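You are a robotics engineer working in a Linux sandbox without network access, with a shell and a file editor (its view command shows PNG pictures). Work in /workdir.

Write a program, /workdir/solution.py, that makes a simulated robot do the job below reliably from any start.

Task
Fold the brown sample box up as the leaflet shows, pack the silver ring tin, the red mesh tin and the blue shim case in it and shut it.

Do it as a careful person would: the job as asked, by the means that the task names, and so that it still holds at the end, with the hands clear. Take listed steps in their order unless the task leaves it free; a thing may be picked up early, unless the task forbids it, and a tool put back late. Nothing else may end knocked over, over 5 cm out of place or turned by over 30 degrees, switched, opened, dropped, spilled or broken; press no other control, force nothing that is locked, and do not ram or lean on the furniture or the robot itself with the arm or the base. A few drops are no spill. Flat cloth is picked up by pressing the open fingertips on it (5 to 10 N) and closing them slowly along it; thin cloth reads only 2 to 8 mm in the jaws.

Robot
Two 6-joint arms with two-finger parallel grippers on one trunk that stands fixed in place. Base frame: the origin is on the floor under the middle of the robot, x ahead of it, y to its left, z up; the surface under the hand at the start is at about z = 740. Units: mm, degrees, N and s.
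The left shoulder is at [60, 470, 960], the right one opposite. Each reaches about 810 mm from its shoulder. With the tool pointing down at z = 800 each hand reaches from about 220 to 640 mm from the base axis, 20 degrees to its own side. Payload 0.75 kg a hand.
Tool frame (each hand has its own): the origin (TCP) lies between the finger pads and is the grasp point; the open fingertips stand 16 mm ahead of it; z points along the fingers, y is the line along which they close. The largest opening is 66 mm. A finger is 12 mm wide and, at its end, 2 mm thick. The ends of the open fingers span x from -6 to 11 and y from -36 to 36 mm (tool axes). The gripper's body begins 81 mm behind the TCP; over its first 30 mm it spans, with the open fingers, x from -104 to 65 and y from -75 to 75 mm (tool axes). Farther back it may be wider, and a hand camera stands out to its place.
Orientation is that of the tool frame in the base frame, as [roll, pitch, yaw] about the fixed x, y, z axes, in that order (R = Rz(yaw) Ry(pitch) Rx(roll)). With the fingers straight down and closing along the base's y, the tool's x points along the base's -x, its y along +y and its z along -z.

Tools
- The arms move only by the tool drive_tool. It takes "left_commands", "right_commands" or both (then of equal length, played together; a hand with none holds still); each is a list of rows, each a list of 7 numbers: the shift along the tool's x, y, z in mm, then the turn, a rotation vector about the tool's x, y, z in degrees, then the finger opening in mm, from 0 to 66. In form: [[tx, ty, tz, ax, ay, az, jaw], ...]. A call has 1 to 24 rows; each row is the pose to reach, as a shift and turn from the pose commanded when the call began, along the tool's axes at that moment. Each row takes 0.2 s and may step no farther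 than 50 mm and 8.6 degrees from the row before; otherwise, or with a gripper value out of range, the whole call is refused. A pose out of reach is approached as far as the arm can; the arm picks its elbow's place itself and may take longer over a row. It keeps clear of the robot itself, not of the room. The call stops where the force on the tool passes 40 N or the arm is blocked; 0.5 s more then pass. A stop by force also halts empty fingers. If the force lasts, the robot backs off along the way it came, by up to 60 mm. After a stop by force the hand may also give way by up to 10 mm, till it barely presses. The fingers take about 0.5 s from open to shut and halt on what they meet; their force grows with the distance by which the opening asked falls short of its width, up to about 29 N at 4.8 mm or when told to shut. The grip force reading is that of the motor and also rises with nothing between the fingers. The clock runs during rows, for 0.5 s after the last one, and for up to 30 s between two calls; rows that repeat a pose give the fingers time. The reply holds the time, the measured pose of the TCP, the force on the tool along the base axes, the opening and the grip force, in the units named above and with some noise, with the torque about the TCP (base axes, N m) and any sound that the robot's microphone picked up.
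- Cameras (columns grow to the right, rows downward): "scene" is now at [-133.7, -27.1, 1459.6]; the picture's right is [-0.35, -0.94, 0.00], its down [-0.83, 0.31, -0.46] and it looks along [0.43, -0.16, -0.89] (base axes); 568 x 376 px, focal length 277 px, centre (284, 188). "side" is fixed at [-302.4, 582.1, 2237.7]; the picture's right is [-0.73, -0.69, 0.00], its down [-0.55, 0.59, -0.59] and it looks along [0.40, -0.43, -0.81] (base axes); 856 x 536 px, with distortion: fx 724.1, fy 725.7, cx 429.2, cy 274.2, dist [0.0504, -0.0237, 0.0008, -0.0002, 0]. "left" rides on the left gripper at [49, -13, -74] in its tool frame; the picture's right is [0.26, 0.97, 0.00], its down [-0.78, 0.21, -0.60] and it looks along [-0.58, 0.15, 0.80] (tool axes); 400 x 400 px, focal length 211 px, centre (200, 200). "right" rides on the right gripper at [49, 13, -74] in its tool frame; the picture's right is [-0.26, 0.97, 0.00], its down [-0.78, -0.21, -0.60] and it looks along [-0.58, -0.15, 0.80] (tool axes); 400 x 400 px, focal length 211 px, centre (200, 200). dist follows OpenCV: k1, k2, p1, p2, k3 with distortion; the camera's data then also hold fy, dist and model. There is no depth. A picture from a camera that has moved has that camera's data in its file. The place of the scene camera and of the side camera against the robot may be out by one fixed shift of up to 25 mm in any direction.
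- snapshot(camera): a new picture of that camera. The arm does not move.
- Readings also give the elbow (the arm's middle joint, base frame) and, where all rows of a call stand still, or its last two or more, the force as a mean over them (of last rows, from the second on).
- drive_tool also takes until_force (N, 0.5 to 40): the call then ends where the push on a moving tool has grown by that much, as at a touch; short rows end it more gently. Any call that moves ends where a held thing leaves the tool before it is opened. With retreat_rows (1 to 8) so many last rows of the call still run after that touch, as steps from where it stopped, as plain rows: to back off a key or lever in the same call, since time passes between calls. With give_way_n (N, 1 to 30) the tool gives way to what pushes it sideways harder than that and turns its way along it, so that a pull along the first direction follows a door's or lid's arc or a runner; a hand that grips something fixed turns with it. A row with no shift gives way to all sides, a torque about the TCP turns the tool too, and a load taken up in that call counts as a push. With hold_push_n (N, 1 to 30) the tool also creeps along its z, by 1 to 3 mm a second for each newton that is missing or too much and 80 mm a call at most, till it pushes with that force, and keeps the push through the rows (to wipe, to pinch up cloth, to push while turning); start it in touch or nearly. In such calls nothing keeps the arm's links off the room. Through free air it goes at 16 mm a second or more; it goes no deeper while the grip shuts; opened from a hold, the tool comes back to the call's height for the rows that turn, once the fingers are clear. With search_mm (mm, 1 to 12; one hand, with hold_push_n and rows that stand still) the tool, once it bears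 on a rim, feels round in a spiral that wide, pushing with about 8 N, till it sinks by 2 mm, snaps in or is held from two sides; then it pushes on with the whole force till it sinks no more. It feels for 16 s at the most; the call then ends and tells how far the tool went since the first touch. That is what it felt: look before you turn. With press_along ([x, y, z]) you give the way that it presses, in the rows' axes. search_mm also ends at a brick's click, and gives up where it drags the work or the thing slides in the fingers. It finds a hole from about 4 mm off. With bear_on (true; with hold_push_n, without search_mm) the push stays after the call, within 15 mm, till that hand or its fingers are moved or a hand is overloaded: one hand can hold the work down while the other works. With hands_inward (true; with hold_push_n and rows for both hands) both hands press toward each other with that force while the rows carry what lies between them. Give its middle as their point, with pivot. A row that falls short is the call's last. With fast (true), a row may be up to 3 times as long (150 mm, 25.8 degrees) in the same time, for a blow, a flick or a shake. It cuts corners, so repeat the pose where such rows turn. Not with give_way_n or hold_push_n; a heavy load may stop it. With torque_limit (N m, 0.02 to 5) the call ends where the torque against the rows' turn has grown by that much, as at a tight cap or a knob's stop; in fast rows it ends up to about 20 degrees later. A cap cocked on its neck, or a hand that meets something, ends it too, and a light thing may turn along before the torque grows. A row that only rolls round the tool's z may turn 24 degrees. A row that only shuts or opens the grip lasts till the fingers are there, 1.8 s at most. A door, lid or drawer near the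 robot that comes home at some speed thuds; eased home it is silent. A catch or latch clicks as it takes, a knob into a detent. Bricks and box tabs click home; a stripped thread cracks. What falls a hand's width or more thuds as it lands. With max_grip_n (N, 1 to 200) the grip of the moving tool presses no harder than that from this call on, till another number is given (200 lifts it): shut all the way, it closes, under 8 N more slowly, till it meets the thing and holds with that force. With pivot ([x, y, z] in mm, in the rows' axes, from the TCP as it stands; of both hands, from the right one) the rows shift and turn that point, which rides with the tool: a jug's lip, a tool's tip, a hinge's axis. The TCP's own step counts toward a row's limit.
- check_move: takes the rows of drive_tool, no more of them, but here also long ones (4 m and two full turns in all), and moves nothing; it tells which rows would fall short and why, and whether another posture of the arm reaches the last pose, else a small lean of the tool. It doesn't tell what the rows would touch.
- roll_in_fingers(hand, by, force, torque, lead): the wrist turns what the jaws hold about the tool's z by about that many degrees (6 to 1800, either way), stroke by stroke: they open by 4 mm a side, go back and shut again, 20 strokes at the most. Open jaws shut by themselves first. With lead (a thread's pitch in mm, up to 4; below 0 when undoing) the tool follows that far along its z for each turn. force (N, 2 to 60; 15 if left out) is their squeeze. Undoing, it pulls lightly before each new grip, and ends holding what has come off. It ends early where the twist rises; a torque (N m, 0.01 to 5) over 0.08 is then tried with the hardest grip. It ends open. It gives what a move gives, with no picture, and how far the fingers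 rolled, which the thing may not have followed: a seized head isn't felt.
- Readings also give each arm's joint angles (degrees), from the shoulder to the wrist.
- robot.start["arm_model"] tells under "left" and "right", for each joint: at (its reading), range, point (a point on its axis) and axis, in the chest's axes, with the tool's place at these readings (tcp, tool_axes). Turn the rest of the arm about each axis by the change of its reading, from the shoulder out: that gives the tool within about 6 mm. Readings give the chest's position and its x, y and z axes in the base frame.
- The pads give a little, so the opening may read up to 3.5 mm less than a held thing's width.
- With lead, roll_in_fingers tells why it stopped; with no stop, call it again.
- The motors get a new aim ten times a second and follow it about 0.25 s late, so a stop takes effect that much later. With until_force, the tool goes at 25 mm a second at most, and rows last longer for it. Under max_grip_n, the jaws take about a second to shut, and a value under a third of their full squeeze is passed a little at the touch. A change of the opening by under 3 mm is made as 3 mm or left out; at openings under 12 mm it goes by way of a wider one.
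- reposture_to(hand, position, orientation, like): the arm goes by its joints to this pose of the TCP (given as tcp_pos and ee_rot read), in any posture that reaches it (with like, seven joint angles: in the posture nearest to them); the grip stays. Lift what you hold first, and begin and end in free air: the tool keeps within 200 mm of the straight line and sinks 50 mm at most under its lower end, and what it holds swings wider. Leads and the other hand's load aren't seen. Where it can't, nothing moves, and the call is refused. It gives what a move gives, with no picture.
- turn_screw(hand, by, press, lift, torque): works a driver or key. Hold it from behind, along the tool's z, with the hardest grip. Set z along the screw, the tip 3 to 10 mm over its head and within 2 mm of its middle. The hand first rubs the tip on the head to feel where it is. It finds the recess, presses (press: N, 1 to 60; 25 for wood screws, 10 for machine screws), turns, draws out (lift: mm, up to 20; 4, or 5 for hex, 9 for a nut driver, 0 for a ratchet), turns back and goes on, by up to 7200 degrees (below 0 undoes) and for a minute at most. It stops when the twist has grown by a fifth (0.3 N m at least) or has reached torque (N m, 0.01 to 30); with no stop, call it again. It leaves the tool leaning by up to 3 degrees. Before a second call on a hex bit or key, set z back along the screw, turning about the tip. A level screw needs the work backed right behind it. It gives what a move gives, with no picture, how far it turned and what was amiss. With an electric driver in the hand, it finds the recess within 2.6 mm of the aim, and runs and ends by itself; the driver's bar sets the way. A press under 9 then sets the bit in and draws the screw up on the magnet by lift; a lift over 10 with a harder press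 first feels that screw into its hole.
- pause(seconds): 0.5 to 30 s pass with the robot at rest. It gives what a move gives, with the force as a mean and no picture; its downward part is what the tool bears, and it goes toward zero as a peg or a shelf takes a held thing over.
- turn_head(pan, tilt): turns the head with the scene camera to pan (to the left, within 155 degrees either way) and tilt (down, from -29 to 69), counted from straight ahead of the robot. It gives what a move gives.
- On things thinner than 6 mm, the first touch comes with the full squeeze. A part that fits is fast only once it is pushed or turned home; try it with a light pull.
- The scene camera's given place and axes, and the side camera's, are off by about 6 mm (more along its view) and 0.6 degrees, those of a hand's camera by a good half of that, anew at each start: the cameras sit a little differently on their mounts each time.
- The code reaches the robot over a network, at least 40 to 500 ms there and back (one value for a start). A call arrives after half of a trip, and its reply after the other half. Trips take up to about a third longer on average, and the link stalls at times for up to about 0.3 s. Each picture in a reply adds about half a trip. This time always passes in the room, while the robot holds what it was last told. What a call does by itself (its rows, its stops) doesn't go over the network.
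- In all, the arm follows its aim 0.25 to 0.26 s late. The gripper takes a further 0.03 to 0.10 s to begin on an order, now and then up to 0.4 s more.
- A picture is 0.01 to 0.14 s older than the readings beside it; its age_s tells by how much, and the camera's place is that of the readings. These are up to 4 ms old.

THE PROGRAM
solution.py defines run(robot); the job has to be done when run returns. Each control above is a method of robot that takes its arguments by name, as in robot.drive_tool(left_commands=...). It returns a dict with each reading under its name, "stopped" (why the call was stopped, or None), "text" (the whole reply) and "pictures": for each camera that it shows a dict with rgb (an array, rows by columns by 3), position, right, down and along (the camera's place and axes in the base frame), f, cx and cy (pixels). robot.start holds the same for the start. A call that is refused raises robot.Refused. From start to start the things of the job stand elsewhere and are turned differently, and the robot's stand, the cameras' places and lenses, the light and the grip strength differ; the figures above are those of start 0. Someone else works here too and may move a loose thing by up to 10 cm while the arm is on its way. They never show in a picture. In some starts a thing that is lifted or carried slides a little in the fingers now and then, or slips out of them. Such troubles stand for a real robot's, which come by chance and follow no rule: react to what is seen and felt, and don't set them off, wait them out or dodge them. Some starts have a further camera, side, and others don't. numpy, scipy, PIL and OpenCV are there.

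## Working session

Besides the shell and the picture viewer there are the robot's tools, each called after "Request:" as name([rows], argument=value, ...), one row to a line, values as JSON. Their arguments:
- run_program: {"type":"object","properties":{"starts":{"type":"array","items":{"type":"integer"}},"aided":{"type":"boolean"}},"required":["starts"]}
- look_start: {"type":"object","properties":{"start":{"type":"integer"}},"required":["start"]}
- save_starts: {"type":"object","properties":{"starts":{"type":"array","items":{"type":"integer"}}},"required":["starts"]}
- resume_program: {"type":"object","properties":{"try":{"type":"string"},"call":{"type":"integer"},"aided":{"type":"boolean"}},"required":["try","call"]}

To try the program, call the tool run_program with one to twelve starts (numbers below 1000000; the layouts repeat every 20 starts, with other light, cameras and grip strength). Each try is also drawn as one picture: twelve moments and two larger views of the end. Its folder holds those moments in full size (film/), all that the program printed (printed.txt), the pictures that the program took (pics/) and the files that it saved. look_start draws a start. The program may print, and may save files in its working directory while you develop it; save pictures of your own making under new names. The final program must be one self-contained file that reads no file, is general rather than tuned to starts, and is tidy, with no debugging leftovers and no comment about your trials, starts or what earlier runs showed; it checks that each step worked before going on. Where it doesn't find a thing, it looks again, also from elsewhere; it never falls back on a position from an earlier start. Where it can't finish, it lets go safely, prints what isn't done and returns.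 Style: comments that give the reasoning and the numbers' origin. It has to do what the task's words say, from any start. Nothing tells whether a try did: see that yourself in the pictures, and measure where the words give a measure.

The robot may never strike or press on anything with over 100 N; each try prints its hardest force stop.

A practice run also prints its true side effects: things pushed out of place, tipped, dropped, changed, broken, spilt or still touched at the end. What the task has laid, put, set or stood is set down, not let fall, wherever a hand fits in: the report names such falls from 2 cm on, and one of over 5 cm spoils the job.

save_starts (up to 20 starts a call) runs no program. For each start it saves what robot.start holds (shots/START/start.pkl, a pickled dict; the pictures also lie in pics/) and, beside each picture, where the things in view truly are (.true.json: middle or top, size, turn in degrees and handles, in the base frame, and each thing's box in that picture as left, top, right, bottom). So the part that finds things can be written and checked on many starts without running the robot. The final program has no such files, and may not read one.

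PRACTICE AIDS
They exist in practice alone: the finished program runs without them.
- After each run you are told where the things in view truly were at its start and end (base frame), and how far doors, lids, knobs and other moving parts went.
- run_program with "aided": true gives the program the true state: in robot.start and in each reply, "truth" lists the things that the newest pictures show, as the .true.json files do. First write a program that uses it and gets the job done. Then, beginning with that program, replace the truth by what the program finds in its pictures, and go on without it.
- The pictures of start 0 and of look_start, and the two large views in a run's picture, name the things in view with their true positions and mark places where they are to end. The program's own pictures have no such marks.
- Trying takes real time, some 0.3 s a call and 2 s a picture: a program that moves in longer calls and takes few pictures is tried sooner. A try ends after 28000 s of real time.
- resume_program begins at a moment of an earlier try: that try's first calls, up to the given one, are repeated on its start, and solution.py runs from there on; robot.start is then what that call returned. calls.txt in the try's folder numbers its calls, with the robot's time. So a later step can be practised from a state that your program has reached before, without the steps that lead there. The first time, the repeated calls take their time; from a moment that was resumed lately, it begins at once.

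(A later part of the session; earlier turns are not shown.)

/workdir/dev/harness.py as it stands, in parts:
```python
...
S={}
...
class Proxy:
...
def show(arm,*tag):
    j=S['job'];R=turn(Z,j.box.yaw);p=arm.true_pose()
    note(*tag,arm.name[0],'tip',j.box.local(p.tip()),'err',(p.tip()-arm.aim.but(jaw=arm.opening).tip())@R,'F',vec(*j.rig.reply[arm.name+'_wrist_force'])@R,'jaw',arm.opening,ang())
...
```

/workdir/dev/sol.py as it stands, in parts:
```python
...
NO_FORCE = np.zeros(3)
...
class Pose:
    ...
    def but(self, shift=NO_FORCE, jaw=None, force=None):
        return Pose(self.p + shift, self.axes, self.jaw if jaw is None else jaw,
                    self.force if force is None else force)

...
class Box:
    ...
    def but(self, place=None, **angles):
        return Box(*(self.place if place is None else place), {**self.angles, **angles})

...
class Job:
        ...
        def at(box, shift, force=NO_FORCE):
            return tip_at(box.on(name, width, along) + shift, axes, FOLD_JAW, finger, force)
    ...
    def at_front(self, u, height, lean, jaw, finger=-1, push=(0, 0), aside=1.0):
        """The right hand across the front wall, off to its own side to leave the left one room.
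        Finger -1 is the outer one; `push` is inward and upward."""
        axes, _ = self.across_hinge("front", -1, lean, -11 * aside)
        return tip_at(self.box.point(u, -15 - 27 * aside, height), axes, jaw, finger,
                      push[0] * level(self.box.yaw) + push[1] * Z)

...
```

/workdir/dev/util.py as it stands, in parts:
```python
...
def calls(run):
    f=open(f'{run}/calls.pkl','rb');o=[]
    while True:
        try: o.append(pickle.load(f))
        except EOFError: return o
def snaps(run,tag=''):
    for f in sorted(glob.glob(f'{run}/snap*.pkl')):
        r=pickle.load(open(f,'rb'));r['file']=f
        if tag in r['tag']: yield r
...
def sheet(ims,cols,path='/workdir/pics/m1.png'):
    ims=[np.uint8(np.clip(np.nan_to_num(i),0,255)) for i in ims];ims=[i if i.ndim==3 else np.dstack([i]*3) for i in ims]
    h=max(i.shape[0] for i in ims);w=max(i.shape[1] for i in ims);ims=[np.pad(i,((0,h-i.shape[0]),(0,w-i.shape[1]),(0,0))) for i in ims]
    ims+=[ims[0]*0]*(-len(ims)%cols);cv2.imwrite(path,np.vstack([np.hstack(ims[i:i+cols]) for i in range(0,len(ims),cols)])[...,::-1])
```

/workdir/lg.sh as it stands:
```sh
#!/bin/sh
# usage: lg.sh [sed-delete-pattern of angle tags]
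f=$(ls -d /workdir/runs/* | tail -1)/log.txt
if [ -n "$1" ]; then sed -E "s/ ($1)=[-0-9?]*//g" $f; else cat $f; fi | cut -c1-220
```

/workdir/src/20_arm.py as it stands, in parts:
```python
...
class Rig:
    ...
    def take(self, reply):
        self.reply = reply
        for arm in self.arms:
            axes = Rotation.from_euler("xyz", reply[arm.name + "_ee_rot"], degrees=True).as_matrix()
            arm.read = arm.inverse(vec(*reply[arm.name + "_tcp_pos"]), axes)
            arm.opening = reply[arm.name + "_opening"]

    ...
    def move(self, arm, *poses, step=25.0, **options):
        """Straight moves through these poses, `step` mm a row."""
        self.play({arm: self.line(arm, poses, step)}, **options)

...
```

```bash
cd /workdir && cat src/64_hold.py src/66_fold.py dev/harness.py dev/util.py
```

```text
    # ---- holding the box down, sliding it and looking at it

    def pressing_pose(self, arm, ways, leans, work=None):
        """A pose that stands the shut fingers on the first point of one of these ways and can
        follow it. The hand leans to its own side, which gives reach and room for the other."""
        things = cKDTree(self.obstacles())

        def along(way, lean, aside, yaw):
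            toward = heading(arm.shoulder - way[0]) - aside * arm.side
            axes = tool(toward + yaw * arm.side, lean, toward)
            path = [tip_at(point + 2 * sin(lean) * Z, axes, 0) for point in way]
            fingers = finger_points(path[0])
            if things.query(fingers[fingers[:, 2] > way[0][2] + 9])[0].min() > 5:
                return path + [path[-1].but(60 * Z)]
        return self.choose(arm, product(ways, leans, (0, 25, 50), (-90, -135, 180, 135, 90, 20)), along, work)[1][0]

    def press(self, arm, pose, newtons, brace=NO_FORCE):
        self.travel(arm, pose.but(10 * Z))
        self.rig.move(arm, pose, pose.but(force=-0.7 * newtons * Z), pose.but(force=brace - newtons * Z), step=4)

    def lift_off(self, *arms):
        self.rig.play({arm: self.rig.line(arm, [arm.aim.but(force=NO_FORCE), arm.aim.but(6 * Z, force=NO_FORCE)], 3)
                       + self.rig.line(arm, [arm.aim.but(60 * Z, force=NO_FORCE)], 20, arm.aim.but(6 * Z, force=NO_FORCE))
                       for arm in arms})

    def hold(self, arm, spots, newtons, brace=NO_FORCE, work=None):
        """Pin the box to the bench at one of these spots. The bench's friction takes only about
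        a third of that force, so the hand braces against half of the push that is to come."""
        self.go_home(self.other(arm))
        ways = [[self.box.point(*spot, CARD)] for spot in spots]
        self.press(arm, self.pressing_pose(arm, ways, (25, 32, 40), work), newtons, brace)

    def locate(self, picture):
        """Update the box's place from a picture; a wider search follows if it was moved."""
        box, share, count = fit_place(picture, self.box)
        if share < 0.6 or count < 30:
            place, _ = search_blank(picture, self.box, 130, self.box.yaw + np.arange(-45, 46, 3))
            box, share, count = max((box, share, count), fit_place(picture, self.box.but(place)), key=lambda f: f[2])
        note("locate", box.place - self.box.place, box.place, share, count, ang())
        if share < 0.5 or count < 30:
            return False
        self.box = self.box.but(box.place)
        return True

    def find_box(self, arm, u=30.0, v=0.0, distance=250):
        for du, more in ((0, 0), (50, 50), (-60, 30)):
            if self.locate(self.look_from(arm, self.box.point(u + du, v), distance + more)):
                return
        raise Trouble("the box is not to be seen")

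    def slide(self, goal, left_spots, right_spots):
        """Slide the box under two fingertips, which grip the card better than the bench does."""
        for attempt in range(5):
            way = goal - self.box.place
            if np.hypot(*way[:2]) < 8 + 2 * attempt and abs(way[2]) < 3 + attempt:
                return
            for arm in self.rig.arms:
                self.go_home(arm)
            stages = [self.box.but(place) for place in np.linspace(self.box.place, goal, 4)]
            left, right = ([[box.point(*spot, CARD) for box in stages] for spot in spots]
                           for spots in (left_spots, right_spots))
            right = self.pressing_pose(self.right, right, (25, 35))
            poses = self.pressing_pose(self.left, left, (25, 35), [right]), right
            for arm, pose in zip(self.rig.arms, poses):
                self.press(arm, pose, 5)
            shifts = [[self.box.but(self.box.place + way * f).point(*self.box.local(pose.tip())) - pose.tip()
                       for f in np.linspace(0, 1, 20)] for pose in poses]
            # The lead of 3.5 N is about what the friction of the bench and the joints takes.
            self.rig.play({arm: [pose.but(d, force=3.5 * min(k / 3, 1) * unit(shift[-1]) - 5 * Z)
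                                 for k, d in enumerate(shift)]
                           for arm, pose, shift in zip(self.rig.arms, poses, shifts)})
            show(self.left, "slid"), show(self.right, "slid")
            self.lift_off(*self.rig.arms)
            self.box = self.box.but(goal)
            self.go_home(self.left)
            self.find_box(self.right)
        raise Trouble("the box could not be slid into reach")

    def to_first_station(self):
        self.slide(FOLDING_PLACE, ((-45, 70), (-20, 112), (30, 70), (45, 112)),
                   ((150, -55), (130, -70), (90, -110), (30, -112), (-40, -112)))


    def to_front_station(self):
        self.slide(FRONT_PLACE, ((35, 40), (15, 40)), ((-135, -50), (-95, -50)))
    # ---- folding

    def across_hinge(self, name, finger, lean, sideways=0.0):
        """Tool axes for work on a panel with a level hinge, `finger` being the outer, lower
        one. `lean` tips the hand outward, `sideways` along the hinge. Gives axes and finger."""
        outward = self.box.yaw + heading(PANELS[name].way)
        return turn(level(outward), sideways) @ tool(outward - 90 * finger, lean, outward), finger

    def kink(self, arm, name, along, axes, finger, stages):
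        """Start a fold on flat card. No fingertip fits under it, so one is stood on the
        bench, pushed against the cut edge and swung up: friction takes the edge along.
        A stage holds the angles to which the creases bend and the lifting force that takes."""
        rig, flat = self.rig, self.box.but(**dict.fromkeys(stages[0][0], 0.0))
        outward, width = flat.way(name), 40.3 if name == "inner" else PANELS[name].width

        def at(box, shift, force=NO_FORCE):
            return tip_at(box.on(name, width, along) + shift, axes, FOLD_JAW, finger, force)
        beside = at(flat, 4 * outward + (2 * abs(axes[2, 1]) + 5 * abs(axes[2, 0]) - CARD / 2) * Z)
        self.travel(arm, beside.but(9 * Z), height=min(TABLE + 100, arm.aim.p[2]))
        rig.settle(arm)
        rig.move(arm, beside.but(-2 * Z), step=3)
        show(arm, "bench")
        # The touch shows at what height the readings put the bench.
        level_error = (arm.true_pose().tip(finger)[2] - TABLE - CARD / 2) * Z
        path = [at(flat, level_error, -f * EDGE_PUSH * outward - 2 * Z) for f in (0.2, 0.4, 0.6, 0.8, 1, 1, 1)]
        box, lift = flat, 0.0
        for (angles, next_lift), shares in zip(stages, (np.linspace(0.1, 1, 17) ** 1.6, np.linspace(0.15, 1, 7))):
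            for f in shares:
                bent = box.but(**{crease: box.angles[crease] * (1 - f) + f * angle for crease, angle in angles.items()})
                up = lift + (next_lift - lift) * min(4 * f, 1)
                path.append(at(bent, level_error, up * bent.normal(name) - EDGE_PUSH * bent.way(name)))
            box, lift = bent, next_lift
        rig.play({arm: path})
        show(arm, "kinked")
        rig.pause(3)
        clear = path[-1].but(force=NO_FORCE)
        rig.move(arm, clear, beside.but(10 * outward).at_height(clear.p[2]), step=6)
        show(arm, "let go")

    def start_fold(self, arm, name, along, axes, finger, stages):
        """Kink a panel until a finger can surely get under its edge."""
        for _ in range(5):
            if self.box.on(name, PANELS[name].width)[2] > TABLE + 13:
                return
            self.kink(arm, name, along, axes, finger, stages)
            self.gauge(self.rig.picture(arm), list(stages[0][0]))
        raise Trouble(f"the {name} did not come up")

    def behind(self, box, name, along, axes, finger, newtons=0.0):
        """Pose in which the outer finger bears on a panel of `box`, `overlap` short of its
        edge: with its face on the edge at first, later with its tip on the card."""
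        outward, way = turn(Z, box.yaw) @ PANELS[name].way, box.way(name)
        overlap = 14 if name == "inner" else 12
        slope = 85 - np.degrees(np.arcsin(-axes[:, 2] @ outward))
        if wrap(heading([way @ outward, way[2]]) - 120) + 120 < slope:
            way = cos(slope) * outward + sin(slope) * Z
        point = box.on(name, PANELS[name].width, along, -CARD / 2) - overlap * way
        point[2] = max(point[2], TABLE + 3 + 5 * abs(axes[2, 0]))
        return tip_at(point, axes, FOLD_JAW, finger, newtons * box.normal(name))

    def fold_over(self, arm, name, along, hand, stages, seconds=SETTING_TIME):
        """Take a started fold through stages of (crease angles, force on the panel, the hand's
        lean), and hold it at the last while the creases set. They spring back by two fifths."""
        rig, box, (_, newtons, lean) = self.rig, self.box, stages[0]
        path = [self.behind(box, name, along, *hand(lean))]
        for angles, next_newtons, next_lean in stages[1:]:
            steps = box.folding(angles)
            path += [self.behind(between, name, along, *hand(lean + (next_lean - lean) * k / len(steps)),
                                 newtons + (next_newtons - newtons) * min(k / 4, 1)) for k, between in enumerate(steps, 1)]
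            box, newtons, lean = steps[-1], next_newtons, next_lean
        outward = turn(Z, box.yaw) @ PANELS[name].way
        self.travel(arm, path[0].but(14 * outward), height=path[0].p[2] + 30, step=8)
        if S.get("stepwise"):
            for k in range(0, len(path), 2):
                rig.move(arm, *path[k:k + 2], step=8)
                show(arm, k)
        else:
            rig.move(arm, *path, path[-1], step=8)
        show(arm, "folded")
        rig.pause(seconds)
        show(arm, "held")
        folded = {crease: max(0.45 * box.angles[crease], self.box.angles[crease] - 5) for crease in stages[-1][0]}
        back = [self.behind(between, name, along, *hand(lean)) for between in box.folding(folded, 10)]
        rig.move(arm, *back, back[-1].but(10 * outward + 30 * Z), step=12)
        show(arm, "released")

    def gauge(self, picture, names):
        true = truth_angles()
        self.box = self.box.but(**{name: true[name] for name in names})

    def measure(self, arm, names, u, v, distance=190):
        """Look at the box and update its place and the angles of these panels."""
        picture = self.look_from(arm, self.box.point(u, v, 20), distance)
        self.gauge(picture, names)
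        self.locate(picture)

    def raise_side(self, arm):
        name, s = f"{arm.name} side", arm.side
        axes, finger = self.across_hinge(name, s, 45)
        self.measure(arm, [name], 0, 110 * s)
        self.start_fold(arm, name, -15, axes, finger, [({name: 45}, 5.5)])
        self.fold_over(arm, name, -15, partial(self.across_hinge, name, s), [({}, 0, 45), ({name: 143}, 9, 45)])
        self.measure(arm, [name, f"{arm.name} front ear", f"{arm.name} back ear"], 0, 90 * s)

    def straighten_side(self, arm):
        """Folding the ears pushes the side out, which lifts them; a nudge stands it up again."""
        name = f"{arm.name} side"
        self.fold_over(arm, name, -15, partial(self.across_hinge, name, arm.side), [({}, 0, 35), ({name: 95}, 3.5, 35)], 2)

    def against_ear(self, arm, name, angle, face, lean, newtons=0.0):
        """Shut fingers against the outside of an ear at this angle. Pushed high up, the ear
        would tip the side wall in and dig into the base; so the hand leans out, the tip
        touches low and far from the hinge, and it slides a little inward and up as it goes."""
        box, done = self.box.but(**{name: angle}), np.clip((angle - 50) / 80, 0, 1)
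        normal = unit(box.normal(name) * (1, 1, 0))
        contact = box.on(name, PANELS[name].width - 12 - 7 * done, 0, -CARD / 2)
        contact[2] = TABLE + 14 + 9 * done
        tilt = lean * level(heading(arm.shoulder - contact))
        tilt = tilt - normal * max(20 + tilt @ normal, 0) * (1 - done)
        axes = tool(heading(normal) + face, np.linalg.norm(tilt), heading(tilt))
        pose = tip_at(contact, axes, 0, force=newtons * normal)
        points = finger_points(pose)
        return pose.but(-((points[points[:, 2] < TABLE + 42] - contact) @ normal).max() * normal)

    def fold_ear(self, arm, name, angle):
        rig, start = self.rig, self.box.angles[name]
        angles = np.linspace(start - 22, angle, 2 + int((angle - start + 22) / 6))
        (lean, face), path = self.choose(arm, product((0, 8, 16, 24, 32), (0, 180)), lambda lean, face: [
            self.against_ear(arm, name, a, face, lean, 2.5 * np.clip((a - start) / 40, 0, 1)) for a in angles])
        self.travel(arm, path[0], height=TABLE + 85, step=12)
        rig.move(arm, *path, path[-1])
        show(arm, "ear folded", lean, face, angle)
        rig.pause(SETTING_TIME)
        show(arm, "ear held")
        back = [self.against_ear(arm, name, a, face, lean) for a in np.arange(angle, 0.5 * angle, -6)]
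        rig.move(arm, *back, back[-1].but(45 * Z), step=12)
        show(arm, "ear released")

    def let_go(self, holder):
        self.go_home(self.other(holder))
        self.lift_off(holder)
        self.go_home(holder)

    def sides(self):
        for arm in (self.right, self.left):
            holder = self.other(arm)
            self.hold(holder, [(-15, -25 * arm.side)], 24, 6 * level(self.box.yaw + 90 * arm.side))
            self.raise_side(arm)
            self.let_go(holder)

    def ears(self):
        for end, u in (("front", -66), ("back", 66)):
            for arm in (self.left, self.right):
                holder, name = self.other(arm), f"{arm.name} {end} ear"
                self.hold(holder, [(-1.4 * u, -35 * arm.side)], 10)
                self.measure(arm, [name, f"{arm.name} side"], u, 80 * arm.side)
                self.fold_ear(arm, name, 138)
                if end == "back":
                    self.straighten_side(arm)
                self.measure(arm, [name, f"{arm.name} side"], u, 80 * arm.side)
                self.let_go(holder)

    def at_front(self, u, height, lean, jaw, finger=-1, push=(0, 0), aside=1.0):
        """The right hand across the front wall, off to its own side to leave the left one room.
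        Finger -1 is the outer one; `push` is inward and upward."""
        axes, _ = self.across_hinge("front", -1, lean, -11 * aside)
        return tip_at(self.box.point(u, -15 - 27 * aside, height), axes, jaw, finger,
                      push[0] * level(self.box.yaw) + push[1] * Z)

    def hold_for_front(self):
        work = [self.at_front(*pose) for pose in ((-112, 5, -25, 0), (-100, 35, -25, 0),
                                                  (-72, 30, 20, 66), (-72, 15, 0, 20), (-72, 70, 0, 20))]
        self.hold(self.left, [(22, 36), (28, 36)], 24, -5 * level(self.box.yaw), work)

    def steps(self, arm, tag, *poses, step=5, **options):
        path = self.rig.line(arm, poses, step)
        for k in range(0, len(path), 3):
            self.rig.play({arm: path[k:k + 3]}, **options)
            show(arm, tag, k)

    def crease_roll(self):
        rig, arm, strip = self.rig, self.right, ["front", "top", "inner"]
        self.measure(arm, strip, -110, -40)
        self.start_fold(arm, "inner", -15, *self.across_hinge("front", -1, 17),
                        [({"front": 10, "top": 17, "inner": 13}, 3), ({"front": 0, "top": 48, "inner": 13}, 5)])
        save("kinked")
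        self.fork()

    def fork(self):
        rig, arm, strip = self.rig, self.right, ["front", "top", "inner"]
        self.travel(arm, self.at_front(-163, 4, 22, 50, aside=0), height=TABLE + 50, step=8)
        self.steps(arm, "fork", self.at_front(-149, 4, 22, 46, push=(3, 0), aside=0),
                   self.at_front(-132, 5, 15, 30, push=(8, 0), aside=0.4), self.at_front(-121, 5, 0, 16, push=(3, -4)))
        rig.move(arm, *[self.at_front(-113, 5, 0, 0, 0, (0, -2))] * 3, max_grip_n=15)
        show(arm, "pinched", rig.reply["right_grip_force"])
        self.steps(arm, "lean", self.at_front(-112, 6, -25, 0, 0, (0, -2)))
        rig.pause(SETTING_TIME)
        show(arm, "held")
        self.steps(arm, "lift", self.at_front(-109, 21, -25, 0, 0, (2, 5)), self.at_front(-97, 37, -25, 0, 0, (4, 4)))
        rig.pause(3)
        rig.move(arm, *[self.at_front(-105, 28, -10, 0, 0)] * 2, *[self.at_front(-105, 28, -10, 30, 0)] * 2,
                 self.at_front(-103, 85, -5, 30, 0), step=10)
        show(arm, "released")
        self.measure(arm, strip, -90, -40)

    def raise_front(self):
        """Push the front wall upright with the outer finger; the open inner one clears the roll."""
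        rig, arm = self.rig, self.right

        def behind_front(box, newtons):
            angle = max(box.angles["front"], 55)
            u, _, height = box.local(box.on("front", 43, 0, -CARD / 2)) - 11 * vec(-cos(angle), 0, sin(angle))
            return self.at_front(u, max(height, 5), 20, OPEN, -1, (newtons * sin(angle), newtons * cos(angle)))
        boxes = [self.box] + self.box.folding({"front": 85})
        path = [behind_front(box, min(3 * k, 4.5)) for k, box in enumerate(boxes)]
        overhang = max(0, (path[0].tip(-1) - self.box.on("inner", 43)) @ level(self.box.yaw))
        self.travel(arm, path[0].but(-(overhang + 15) * level(self.box.yaw)), height=TABLE + 110, step=10)
        rig.move(arm, *path, path[-1], step=8)
        show(arm, "up")
        rig.pause(SETTING_TIME)
        show(arm, "up")
        back = [behind_front(box, 0) for box in boxes[-1].folding({"front": 45}, 10)]
        rig.move(arm, *back, back[-1].but(-10 * level(self.box.yaw)), back[-1].but(70 * Z), step=12)
        self.measure(arm, ["front", "top", "inner"], -90, -40)

    def caliper(self, box, gap, newtons):
        """The inner fingertip pushing on the inner wall, the outer one `gap` behind the front wall,
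        whose crease takes 0.2 N m."""
        rolled = box.angles["top"] + box.angles["inner"]
        outer = box.local(box.on("front", np.interp(rolled, (100, 180), (31, 14)), 0, -CARD / 2))
        inner = box.local(box.on("inner", np.interp(rolled, (100, 180), (32, 29)), 0, -CARD / 2))
        lean = min(heading((inner - outer)[::2]), 27)
        outermost = min(outer[0], box.local(box.on("top", 0, 0, -CARD / 2))[0])
        push = newtons * box.normal("inner") @ turn(Z, box.yaw)
        if gap <= 0:
            push[0] = min(push[0] + (200 - push[0] * inner[2] + push[2] * (inner[0] + 69)) / outer[2], 4)
        return self.at_front(inner[0], inner[2], lean, (inner[0] - outermost) / cos(lean) + gap, 1, push[::2])

    def lock_front(self):
        rig, arm, box = self.rig, self.right, self.box
        self.travel(arm, self.caliper(box, 12, 0).but(-12 * box.normal("inner")), height=TABLE + 110, step=10)
        for (front, top, inner), gap, newtons in (((70, 78, 10), 8, 3.5), ((90, 67, 8), 0, 2.5), ((90, 88, 14), 0, 6),
                                                  ((90, 90, 90), 0, 8)):
            steps = box.folding({"front": front, "top": top, "inner": inner})
            self.steps(arm, "roll", *[self.caliper(between, gap, newtons) for between in steps], step=8, max_grip_n=200)
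            box = steps[-1]
            if inner < 12:
                rig.home_in(arm)
                show(arm, "homed")
        rig.move(arm, *[arm.aim.but(jaw=0)] * 4)
        show(arm, "pinched", rig.reply["right_grip_force"])
        free = arm.aim.but(jaw=26, force=NO_FORCE)
        rig.move(arm, *[free] * 3, free.but(60 * Z), step=10)
        self.measure(arm, ["front", "top", "inner"], -70, -50)
"""dev harness: logs calls, saves pictures with beliefs and truth, checkpoints"""
import sys,os,pickle,time,traceback,builtins
sys.path.insert(0,'/workdir/dev')
import numpy as np, sol
from sol import *
np.set_printoptions(precision=1,suppress=True,linewidth=220)
NAMES={'left side':'left side','right side':'right side','left front ear':'left front ear','right front ear':'right front ear','left back ear':'left back ear','right back ear':'right back ear','front wall':'front','wall top':'top','inner wall':'inner','back wall':'back','lid':'lid','left lid wing':'left wing','right lid wing':'right wing','tuck flap':'flap','lid flap':'flap','flap':'flap'}
S={}
def note(*a):
    a=[round(float(x),2) if isinstance(x,(float,np.floating)) else x for x in a]
    builtins.print(f"[{S['P'].n}]" if 'P' in S else '',*a,file=open('log.txt','a'))
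sol.note=note
class Proxy:
    def __init__(s,robot,n=0,T=None):
        s.r=robot;s.n=n;s.start=robot.start;s.Refused=robot.Refused;s.T=T or {};s.age={};s.eat(robot.start);s.last=robot.start;s.tag=''
    def eat(s,r):
        for t in r.get('truth',[]) or []: k=t['name'].replace('brown sample box ','');k=NAMES.get(k,k);s.T[k]=t;s.age[k]=s.n
    def __getattr__(s,name):
        f=getattr(s.r,name)
        def call(**kw):
            r=f(**kw);s.n+=1;s.eat(r)
            if name=='snapshot':
                j=S['job'];c=kw['camera'];arm={'left':j.left,'right':j.right}.get(c)
                pickle.dump(dict(cam=c,shot=r['pictures'][c],camera=arm and arm.camera(),read=arm and arm.read,opening=arm and arm.opening,hands=[a.true_pose() for a in j.rig.arms],box=j.box,T=s.T,age=s.age,n=s.n,tag=sys._getframe(2).f_code.co_name+'<'+sys._getframe(3).f_code.co_name),open(f'snap{s.n:04d}.pkl','wb'))
            else:
                if 'left_tcp_pos' in r: s.last=r
                extra=[l[:150] for l in r.get('text','').split('\n') if l and not l.startswith(('time_s','left_','right_','chest','head pan','left joints','right joints','truth','stops so'))]
                if extra and name!='check_move': note('  !!',name,extra)
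                j=S.get('job')
                if j: pickle.dump((s.n,name,[(a.joints,a.going,a.trim,a.commanded,a.aim) for a in j.rig.arms],{k:v for k,v in r.items() if k not in('text','pictures','truth')},s.T),open('calls.pkl','ab'))
            return r
        return call
def truth_angles(): return {k:t['now'] for k,t in S['P'].T.items() if 'now' in t}
def ang():
    P=S['P'];b=P.T.get('brown sample box')
    if not b: return ''
    short=lambda n:''.join(w[0] for w in n.split()) if ' ' in n else n
    return f"T{[int(c) for c in b['centre']]} {b['yaw']+90:.0f} t{b['tilt']} "+' '.join(f"{short(k)}={t['now']:.0f}"+('' if P.age.get(k)==P.n else '?') for k,t in sorted(P.T.items()) if 'now' in t and abs(t['now'])>1.5)
def show(arm,*tag):
    j=S['job'];R=turn(Z,j.box.yaw);p=arm.true_pose()
    note(*tag,arm.name[0],'tip',j.box.local(p.tip()),'err',(p.tip()-arm.aim.but(jaw=arm.opening).tip())@R,'F',vec(*j.rig.reply[arm.name+'_wrist_force'])@R,'jaw',arm.opening,ang())
sol.show=show;sol.ang=ang;sol.truth_angles=truth_angles;sol.S=S
def save(name):
    j=S['job'];P=S['P'];r=j.rig.robot;j.rig.robot=None
    pickle.dump((j,P.n,P.T),open(f'state_{name}.pkl','wb'));j.rig.robot=r;note('=== saved',name,'call',P.n,'t',P.last['time_s'],ang())
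def play(robot,stages,state=None):
    if state:
        j,n,T=pickle.load(open(state,'rb'));P=S['P']=Proxy(robot,n,T);j.rig.robot=P
    else:
        P=S['P']=Proxy(robot);j=Job(P)
    S['job']=j
    try:
        for st in stages:
            if callable(st): st(j);save(st.__name__)
            else: eval('j.'+st+('' if '(' in st else '()'),{**vars(sol),'j':j});save(''.join(c for c in st if c.isalnum() or c=='_'))
    except Exception: note(traceback.format_exc()[-900:]);note(ang())
sol.debug=lambda *a:None
sol.save=save
import sys;sys.path.insert(0,'/workdir/dev')
from sol import *
import sol,pickle,glob,json,time
np.set_printoptions(precision=2,suppress=True,linewidth=200)
def calls(run):
    f=open(f'{run}/calls.pkl','rb');o=[]
    while True:
        try: o.append(pickle.load(f))
        except EOFError: return o
def snaps(run,tag=''):
    for f in sorted(glob.glob(f'{run}/snap*.pkl')):
        r=pickle.load(open(f,'rb'));r['file']=f
        if tag in r['tag']: yield r
def campic(shot): return Picture(shot['rgb'],Camera(vec(*shot['position']),np.stack([shot["right"], shot["down"], shot["along"]], 1),(shot['f'],shot['cx'],shot['cy'])))
def pic(r): return Picture(r['shot']['rgb'],r['camera']) if r['camera'] else campic(r['shot'])
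def state(run,name): return pickle.load(open(f'{run}/state_{name}.pkl','rb'))[0]
def sheet(ims,cols,path='/workdir/pics/m1.png'):
    ims=[np.uint8(np.clip(np.nan_to_num(i),0,255)) for i in ims];ims=[i if i.ndim==3 else np.dstack([i]*3) for i in ims]
    h=max(i.shape[0] for i in ims);w=max(i.shape[1] for i in ims);ims=[np.pad(i,((0,h-i.shape[0]),(0,w-i.shape[1]),(0,0))) for i in ims]
    ims+=[ims[0]*0]*(-len(ims)%cols);cv2.imwrite(path,np.vstack([np.hstack(ims[i:i+cols]) for i in range(0,len(ims),cols)])[...,::-1])
```

```bash
cd /workdir && ./lg.sh 'lbe|rbe' | tail -40; ls runs/037_start0 runs/037_start0/film start0/pics; cat runs/037_start0/printed.txt | tail; tail -20 runs/037_start0/calls.txt | cut -c1-200
```

```text
[294] roll 0 r tip [-86.9 -41.7  66.2] err [ 1.3 -1.   1.3] F [-6.3 -3.   3.4] jaw 29.5 T[443, -41, 741] 16 t0 front=61 inner=4 lfe=88 ls=86 rfe=84 rs=83 top=58
[295] roll 3 r tip [-75.5 -41.7  54.7] err [ 0.2 -1.6 -0.1] F [-7.  -3.6  4.1] jaw 43.1 T[443, -41, 741] 16 t0 front=66 inner=6 lfe=88 ls=86 rfe=85 rs=83 top=76
[296] roll 6 r tip [-70.1 -41.6  48.1] err [ 0.2 -1.7 -0.1] F [-4.6 -4.2  5.8] jaw 48.2 T[443, -41, 741] 16 t0 front=70 inner=8 lfe=88 ls=86 rfe=87 rs=83 top=82
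[298] homed r tip [-68.8 -41.3  47.5] err [ 1.5 -1.4 -0.6] F [-2.6 -3.1  3.9] jaw 48.2 T[443, -41, 741] 16 t0 front=72 inner=8 lfe=88 ls=86 rfe=89 rs=83 top=82
[299] roll 0 r tip [-55.4 -40.5  50. ] err [ 0.9 -0.2  1.1] F [-9.8 -4.4  3.4] jaw 41.4 T[443, -41, 741] 16 t0 front=88 inner=7 lfe=92 ls=86 rfe=97 rs=84 top=68
[300] roll 3 r tip [-52.9 -39.8  48.2] err [-1.5  0.3  0.9] F [-11.8  -5.7   5.1] jaw 41.6 T[443, -41, 741] 16 t0 front=91 inner=7 lfe=96 ls=86 rfe=101 rs=84 top=68
[302] homed r tip [-52.4 -39.1  46.7] err [-1.   1.  -0.6] F [-13.8  -6.7   6.7] jaw 41.9 T[443, -41, 741] 16 t0 front=91 inner=8 lfe=97 ls=86 rfe=101 rs=85 top=69
[303] roll 0 r tip [-56.6 -40.3  37.8] err [-6.  -0.  -3.9] F [-5.  -1.   5.7] jaw 42.6 T[443, -41, 741] 16 t0 front=82 inner=11 lfe=89 ls=88 rfe=89 rs=88 top=90
[304] roll 3 r tip [-55.7 -41.1  35. ] err [-5.   0.2 -0.9] F [-9.1 -4.6  8.1] jaw 39.3 T[443, -41, 741] 16 t0 front=84 inner=18 lfe=90 ls=90 rfe=89 rs=90 top=93
[305] roll 0 r tip [-56.4 -41.7  26.1] err [-3.4  0.1 -2.1] F [-7.5 -3.5  5.8] jaw 35.6 T[443, -41, 741] 16 t0 front=88 inner=32 lfe=90 ls=90 rfe=90 rs=90 top=97
[306]   !! drive_tool ['stopped in row 3 (right hand): the held thing left the tool; the commanded pose is now the measured one']
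[307]   !! drive_tool ['stopped in row 6 (right hand): the held thing left the tool; the commanded pose is now the measured one']
[310] roll 3 r tip [-57.5 -40.8  21.7] err [-0.6  1.4 -0.1] F [-13.4  -4.6   9.3] jaw 28.1 T[444, -41, 741] 16 t0 front=91 inner=46 lfe=90 ls=90 rfe=90 rs=90 top=97
[311] roll 6 r tip [-60.3 -40.9  21. ] err [1.7 1.3 3.6] F [-2.1 -0.1 11.2] jaw 21.0 T[444, -41, 741] 16 t0 front=91 inner=58 lfe=90 ls=90 rfe=90 rs=90 top=97
[312] roll 9 r tip [-60.8 -40.9  22.2] err [4.8 1.1 6.7] F [1.9 0.5 5.5] jaw 18.6 T[444, -41, 741] 16 t0 front=90 inner=59 lfe=90 ls=90 rfe=90 rs=90 top=97
[313] pinched 23.8 r tip [-60.9 -40.9  22.3] err [4.8 1.1 6.8] F [1.1 2.  3.7] jaw 18.6 T[444, -41, 741] 16 t0 front=90 inner=59 lfe=90 ls=90 rfe=90 rs=90 top=97
[317] locate [-0.7 -0.6  0.1] [447.8 -40.4  16.6] 0.99 145 T[444, -42, 741] 16 t0 front=52 inner=31 lfe=88 ls=86 rfe=84 rs=85 top=57
[317] === saved lock_front call 317 t 926.1 T[444, -42, 741] 16 t0 front=52 inner=31 lfe=88 ls=86 rfe=84 rs=85 top=57
runs/037_start0:
calls.pkl
calls.txt
film
film.png
log.txt
pics
printed.txt
snap0317.pkl
solution.py
state_lock_front.pkl

runs/037_start0/film:
00_874s.png
01_874s.png
02_874s.png
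03_924s.png
04_924s.png
05_924s.png
06_924s.png
07_924s.png
08_924s.png
09_927s.png
10_927s.png
11_927s.png

start0/pics:
000_left.json
000_left.png
000_right.json
000_right.png
000_scene.json
000_scene.png
000_side.json
000_side.png
298 890.8 s drive_tool
299 892.1 s drive_tool
300 893.1 s drive_tool
301 894.3 s drive_tool
302 895.5 s drive_tool
303 897.4 s drive_tool
304 899.3 s drive_tool
305 900.6 s drive_tool
306 902.7 s drive_tool
307 904.9 s drive_tool
308 905.8 s drive_tool
309 908.4 s drive_tool
310 910.2 s drive_tool
311 911.6 s drive_tool
312 913.3 s drive_tool
313 914.9 s drive_tool
314 917.8 s drive_tool
315 923.5 s drive_tool
316 926.1 s drive_tool
317 926.4 s snapshot
```

View /workdir/start0/pics/000_side.png

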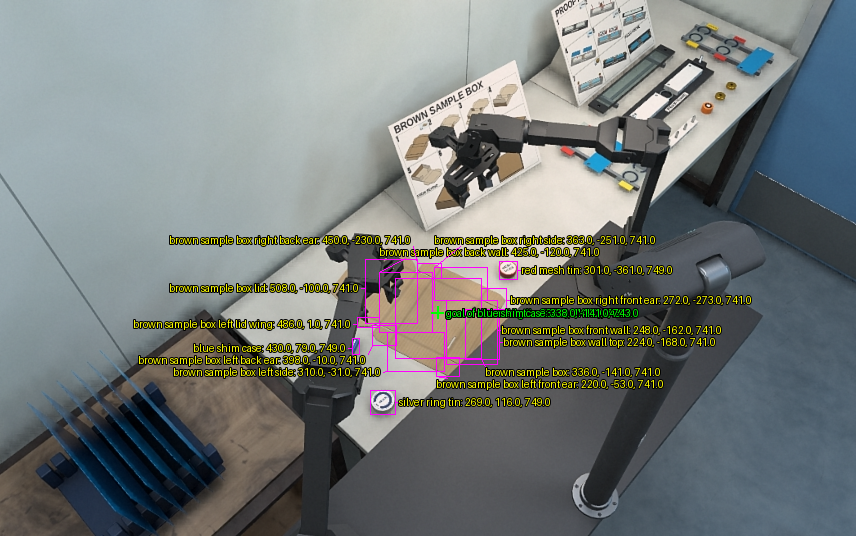

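```bash
cd /workdir && python3 - <<'E'
import re
s=open('dev/harness.py').read()
s=s.replace("def play(robot,stages,state=None):\n    if state:\n        j,n,T=pickle.load(open(state,'rb'));P=S['P']=Proxy(robot,n,T);j.rig.robot=P\n",
"""def play(robot,stages,state=None,at=None):
    if state:
        j,n,T=pickle.load(open(state,'rb'))
        if at:
            f=open(f'/workdir/runs/{at[0]}/calls.pkl','rb')
            while True:
                n,_,arms,reply,T=pickle.load(f)
                if n==at[1]: break
            for a,v in zip(j.rig.arms,arms): a.joints,a.going,a.trim,a.commanded,a.aim=v
            j.rig.take(reply)
        P=S['P']=Proxy(robot,n,T);j.rig.robot=P
""")
open('dev/harness.py','w').write(s)
E
cat > solution.py <<'E'
import sys; sys.path.insert(0,'/workdir/dev')
from harness import *
def exp(j):
    rig,arm=j.rig,j.right
    rig.robot.snapshot(camera='right');rig.robot.snapshot(camera='left')
    for z,f,jaw in ((13,8,22),(11,10,24),(9,10,24),(8,10,0),(8,14,0),(8,8,0),(8,0,0)):
        p=j.at_front(-69+1+arm.opening/2-2.5,z,0,jaw,0,(0,-f))
        rig.move(arm,p,p,p,p,step=3)
        show(arm,z,f,jaw,rig.reply['right_grip_force'])
    rig.robot.snapshot(camera='right');rig.robot.snapshot(camera='left')
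def run(robot): play(robot,[exp],'/workdir/runs/034_start0/state_raise_front.pkl',('037_start0',312))
E
```

```text
(no output)
```

Request:
resume_program(try="runs/037_start0", call=312, aided=true)

```text
start 0: the program ran to its end; ended at 928 s after 11 calls; force stops 0; side effects: sample box is still touched; sample box front is still touched; sample box inner is still touched; picture: runs/038_start0/film.png
truly, at the start (base frame, mm): brown sample box middle [336.0, -141.0, 741.0], turned -76.0 degrees; silver ring tin middle [269.0, 116.0, 749.0], turned -93.0 degrees; brown sample box inside top [338.0, -141.0, 743.0], turned -76.0 degrees; red mesh tin middle [301.0, -361.0, 749.0], turned -104.0 degrees; blue shim case middle [430.0, 79.0, 749.0], turned -66.0 degrees; brown sample box left back ear middle [398.0, -10.0, 741.0], turned to 0.0 degrees (shut 90.0, open 0.0); brown sample box left side middle [310.0, -31.0, 741.0], turned to 0.0 degrees (shut 90.0, open 0.0); brown sample box left lid wing middle [486.0, 1.0, 741.0], turned to 0.0 degrees (shut 90.0, open 0.0); brown sample box left front ear middle [220.0, -53.0, 741.0], turned to -0.0 degrees (shut 90.0, open 0.0); brown sample box back wall middle [425.0, -120.0, 741.0], turned to -0.0 degrees (shut 90.0, open 0.0); brown sample box right side middle [363.0, -251.0, 741.0], turned to 0.0 degrees (shut 90.0, open 0.0); brown sample box right back ear middle [450.0, -230.0, 741.0], turned to 0.0 degrees (shut 90.0, open 0.0); brown sample box lid middle [508.0, -100.0, 741.0], turned to -0.0 degrees (shut 90.0, open 0.0); brown sample box right front ear middle [272.0, -273.0, 741.0], turned to -0.0 degrees (shut 90.0, open 0.0); brown sample box front wall middle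 [248.0, -162.0, 741.0], turned to -0.0 degrees (shut 90.0, open 0.0); brown sample box wall top middle [224.0, -168.0, 741.0], turned to -0.0 degrees (shut 90.0, open 0.0)
truly, at the end (base frame, mm): brown sample box middle [444.0, -41.0, 741.0], turned -74.0 degrees; silver ring tin middle [255.0, 152.0, 749.0], turned -48.0 degrees; brown sample box inside top [446.0, -41.0, 743.0], turned -74.0 degrees; red mesh tin middle [301.0, -361.0, 749.0], turned -104.0 degrees; blue shim case middle [345.0, 144.0, 749.0], turned -91.0 degrees; brown sample box front wall middle [378.0, -61.0, 763.0], turned to 89.8 degrees (shut 90.0, open 0.0); brown sample box inner wall middle [384.0, -59.0, 765.0], turned to 107.5 degrees (shut 90.0, open 0.0); brown sample box left back ear middle [490.0, 43.0, 764.0], turned to 84.1 degrees (shut 90.0, open 0.0); brown sample box left side middle [418.0, 47.0, 763.0], turned to 88.3 degrees (shut 90.0, open 0.0); brown sample box wall top middle [381.0, -60.0, 786.0], turned to 72.7 degrees (shut 90.0, open 0.0); brown sample box right side middle [470.0, -130.0, 763.0], turned to 88.3 degrees (shut 90.0, open 0.0); brown sample box back wall middle [531.0, -16.0, 742.0], turned to 0.0 degrees (shut 90.0, open 0.0); brown sample box left front ear middle [363.0, 2.0, 764.0], turned to 89.6 degrees (shut 90.0, open 0.0); brown sample box right back ear middle [529.0, -87.0, 764.0], turned to 84.1 degrees (shut 90.0, open 0.0); brown sample box lid middle [613.0, 9.0, 742.0], turned to -0.0 degrees (shut 90.0, open 0.0); brown sample box left lid wing middle [587.0, 108.0, 742.0], turned to 0.0 degrees (shut 90.0, open 0.0)
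truly, parts that move: brown sample box left back ear turns from 90 (shut) to 0 (open) degrees: 0 at the start, 0 to 84.2 on the way, 84.1 at the end; brown sample box left side turns from 90 (shut) to 0 (open) degrees: 0 at the start, 0 to 90.2 on the way, 88.3 at the end; brown sample box left lid wing turns from 90 (shut) to 0 (open) degrees: 0 at the start, 0 to 0 on the way, 0 at the end; brown sample box left front ear turns from 90 (shut) to 0 (open) degrees: -0 at the start, -0 to 97.3 on the way, 89.6 at the end; brown sample box back wall turns from 90 (shut) to 0 (open) degrees: -0 at the start, -0 to -0 on the way, 0 at the end; brown sample box right side turns from 90 (shut) to 0 (open) degrees: 0 at the start, 0 to 90.2 on the way, 88.3 at the end; brown sample box right back ear turns from 90 (shut) to 0 (open) degrees: 0 at the start, 0 to 84.1 on the way, 84.1 at the end; brown sample box lid turns from 90 (shut) to 0 (open) degrees: -0 at the start, -0 to -0 on the way, -0 at the end
```

```bash
cd /workdir && ./lg.sh 'lbe|rbe' | tail -40
```

```text
[315] 13 8 22 23.6 r tip [-60.3 -40.4  17.3] err [0.9 1.6 4.3] F [-7.6 -3.  15.5] jaw 20.4 T[444, -41, 741] 16 t0 front=90 inner=60 lfe=90 ls=90 rfe=90? rs=90 top=96
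[316] 11 10 24 5.8 r tip [-59.4 -43.4   7.5] err [ 0.9 -1.4 -3.5] F [-3.4 -1.1  8.5] jaw 24.8 T[444, -41, 741] 16 t0 front=88 inner=62 lfe=90 ls=90 rfe=90? rs=90 top=96
[317] 9 10 24 6.3 r tip [-59.1 -43.    6.3] err [-1.  -1.  -2.7] F [-6.6 -3.6 12. ] jaw 25.1 T[444, -41, 741] 16 t0 front=88 inner=62 lfe=90 ls=90 rfe=90? rs=90 top=96
[318] 8 10 0 21.7 r tip [-63.5 -42.9   5.8] err [-5.6 -0.9 -2.2] F [-8.4 -2.8 17.8] jaw 14.1 T[444, -41, 741] 16 t0 front=90 inner=103 lfe=90 ls=88 rfe=90? rs=88 top=70
[319] 8 14 0 22.2 r tip [-65.7 -43.2   4.9] err [-2.3 -1.2 -3.1] F [6.  3.2 6.4] jaw 8.5 T[445, -41, 741] 17 t0 front=90 inner=108 lfe=90 ls=88 rfe=90? rs=88 top=72
[320] 8 8 0 21.8 r tip [-66.  -43.2   4.8] err [ 0.2 -1.2 -3.2] F [11.4  5.1  0.7] jaw 8.5 T[444, -41, 741] 17 t0 front=90 inner=108 lfe=90 ls=88 rfe=90? rs=88 top=73
[321] 8 0 0 22.1 r tip [-66.2 -43.1   4.8] err [ 0.1 -1.1 -3.2] F [ 9.9  4.8 -6.7] jaw 8.5 T[444, -41, 741] 16 t0 front=90 inner=108 lfe=90 ls=88 rfe=90? rs=88 top=73
[323] === saved exp call 323 t 927.1 T[444, -41, 741] 16 t0 front=90 inner=108 lfe=90 ls=88 rfe=90? rs=88 top=73
```

```bash
cd /workdir && python3 - <<'E'
import sys;sys.path.insert(0,'dev')
from util import *
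ims=[cv2.resize(r['shot']['rgb'],None,fx=1.6,fy=1.6,interpolation=cv2.INTER_CUBIC) for r in snaps('runs/038_start0')]
sheet(ims,2)
E
cat > solution.py <<'E'
import sys; sys.path.insert(0,'/workdir/dev')
from harness import *
def exp(j):
    rig,arm=j.rig,j.right
    free=arm.aim.but(jaw=24,force=NO_FORCE)
    rig.move(arm,free,free,free); show(arm,'open')
    rig.move(arm,free.but(55*Z),step=10); show(arm,'up')
    rig.robot.snapshot(camera='right');rig.robot.snapshot(camera='left');show(arm,'up')
    p=j.at_front(-63,56,0,0,0)
    rig.move(arm,p,p,p,step=10)
    for f in (0,5,10,15,20,25,30):
        p=j.at_front(-63,47,0,0,0,(0,-f))
        rig.move(arm,p,p,step=3); show(arm,f)
    rig.move(arm,j.at_front(-63,47,0,0,0),j.at_front(-63,70,0,66,0),step=6);show(arm,'off')
    rig.robot.snapshot(camera='right');rig.robot.snapshot(camera='left');show(arm,'off')
def run(robot): play(robot,[exp],'/workdir/runs/038_start0/state_exp.pkl')
E
```

```text
(no output)
```

View /workdir/pics/m1.png

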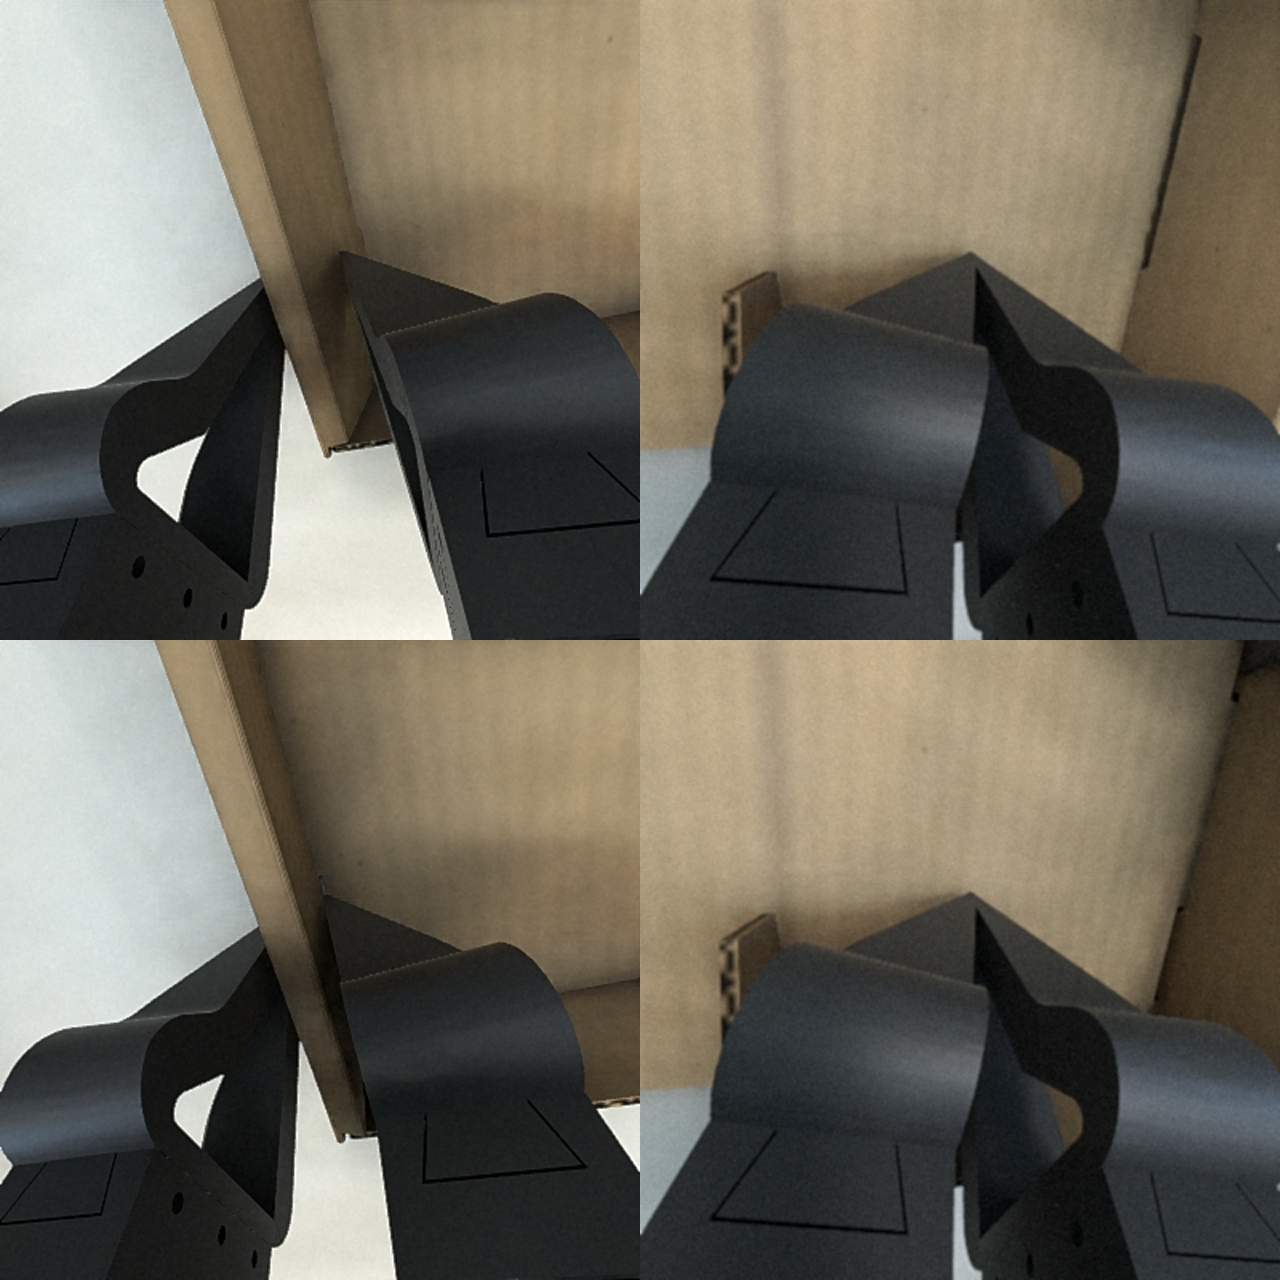

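Request:
resume_program(try="runs/038_start0", call=323, aided=true)

```text
start 0: the program ran to its end; ended at 948 s after 15 calls; force stops 0; side effects: sample box is still touched; picture: runs/039_start0/film.png
truly, at the start (base frame, mm): brown sample box middle [336.0, -141.0, 741.0], turned -76.0 degrees; silver ring tin middle [269.0, 116.0, 749.0], turned -93.0 degrees; brown sample box inside top [338.0, -141.0, 743.0], turned -76.0 degrees; red mesh tin middle [301.0, -361.0, 749.0], turned -104.0 degrees; blue shim case middle [430.0, 79.0, 749.0], turned -66.0 degrees; brown sample box left back ear middle [398.0, -10.0, 741.0], turned to 0.0 degrees (shut 90.0, open 0.0); brown sample box left side middle [310.0, -31.0, 741.0], turned to 0.0 degrees (shut 90.0, open 0.0); brown sample box left lid wing middle [486.0, 1.0, 741.0], turned to 0.0 degrees (shut 90.0, open 0.0); brown sample box left front ear middle [220.0, -53.0, 741.0], turned to -0.0 degrees (shut 90.0, open 0.0); brown sample box back wall middle [425.0, -120.0, 741.0], turned to -0.0 degrees (shut 90.0, open 0.0); brown sample box right side middle [363.0, -251.0, 741.0], turned to 0.0 degrees (shut 90.0, open 0.0); brown sample box right back ear middle [450.0, -230.0, 741.0], turned to 0.0 degrees (shut 90.0, open 0.0); brown sample box lid middle [508.0, -100.0, 741.0], turned to -0.0 degrees (shut 90.0, open 0.0); brown sample box right front ear middle [272.0, -273.0, 741.0], turned to -0.0 degrees (shut 90.0, open 0.0); brown sample box front wall middle [248.0, -162.0, 741.0], turned to -0.0 degrees (shut 90.0, open 0.0); brown sample box wall top middle [224.0, -168.0, 741.0], turned to -0.0 degrees (shut 90.0, open 0.0)
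truly, at the end (base frame, mm): brown sample box middle [444.0, -42.0, 741.0], turned -74.0 degrees; silver ring tin middle [255.0, 152.0, 749.0], turned -48.0 degrees; brown sample box inside top [445.0, -41.0, 743.0], turned -74.0 degrees; red mesh tin middle [301.0, -361.0, 749.0], turned -104.0 degrees; blue shim case middle [345.0, 144.0, 749.0], turned -91.0 degrees; brown sample box left back ear middle [490.0, 42.0, 763.0], turned to 84.1 degrees (shut 90.0, open 0.0); brown sample box left side middle [418.0, 46.0, 763.0], turned to 89.2 degrees (shut 90.0, open 0.0); brown sample box wall top middle [380.0, -60.0, 784.0], turned to 90.9 degrees (shut 90.0, open 0.0); brown sample box inner wall middle [384.0, -59.0, 763.0], turned to 88.1 degrees (shut 90.0, open 0.0); brown sample box front wall middle [377.0, -61.0, 763.0], turned to 89.3 degrees (shut 90.0, open 0.0); brown sample box back wall middle [531.0, -16.0, 742.0], turned to 0.0 degrees (shut 90.0, open 0.0); brown sample box right side middle [470.0, -130.0, 763.0], turned to 89.2 degrees (shut 90.0, open 0.0); brown sample box right back ear middle [528.0, -87.0, 763.0], turned to 84.1 degrees (shut 90.0, open 0.0); brown sample box lid middle [613.0, 8.0, 742.0], turned to -0.0 degrees (shut 90.0, open 0.0); brown sample box left lid wing middle [586.0, 108.0, 742.0], turned to 0.0 degrees (shut 90.0, open 0.0); brown sample box right lid wing middle [645.0, -90.0, 742.0], turned to 0.0 degrees (shut 90.0, open 0.0)
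truly, parts that move: brown sample box left back ear turns from 90 (shut) to 0 (open) degrees: 0 at the start, 0 to 84.2 on the way, 84.1 at the end; brown sample box left side turns from 90 (shut) to 0 (open) degrees: 0 at the start, 0 to 90.2 on the way, 89.2 at the end; brown sample box left lid wing turns from 90 (shut) to 0 (open) degrees: 0 at the start, 0 to 0 on the way, 0 at the end; brown sample box left front ear turns from 90 (shut) to 0 (open) degrees: -0 at the start, -0 to -0 on the way, -0 at the end; brown sample box back wall turns from 90 (shut) to 0 (open) degrees: -0 at the start, -0 to -0 on the way, 0 at the end; brown sample box right side turns from 90 (shut) to 0 (open) degrees: 0 at the start, 0 to 90.1 on the way, 89.2 at the end; brown sample box right back ear turns from 90 (shut) to 0 (open) degrees: 0 at the start, 0 to 84.1 on the way, 84.1 at the end; brown sample box lid turns from 90 (shut) to 0 (open) degrees: -0 at the start, -0 to -0 on the way, -0 at the end
```

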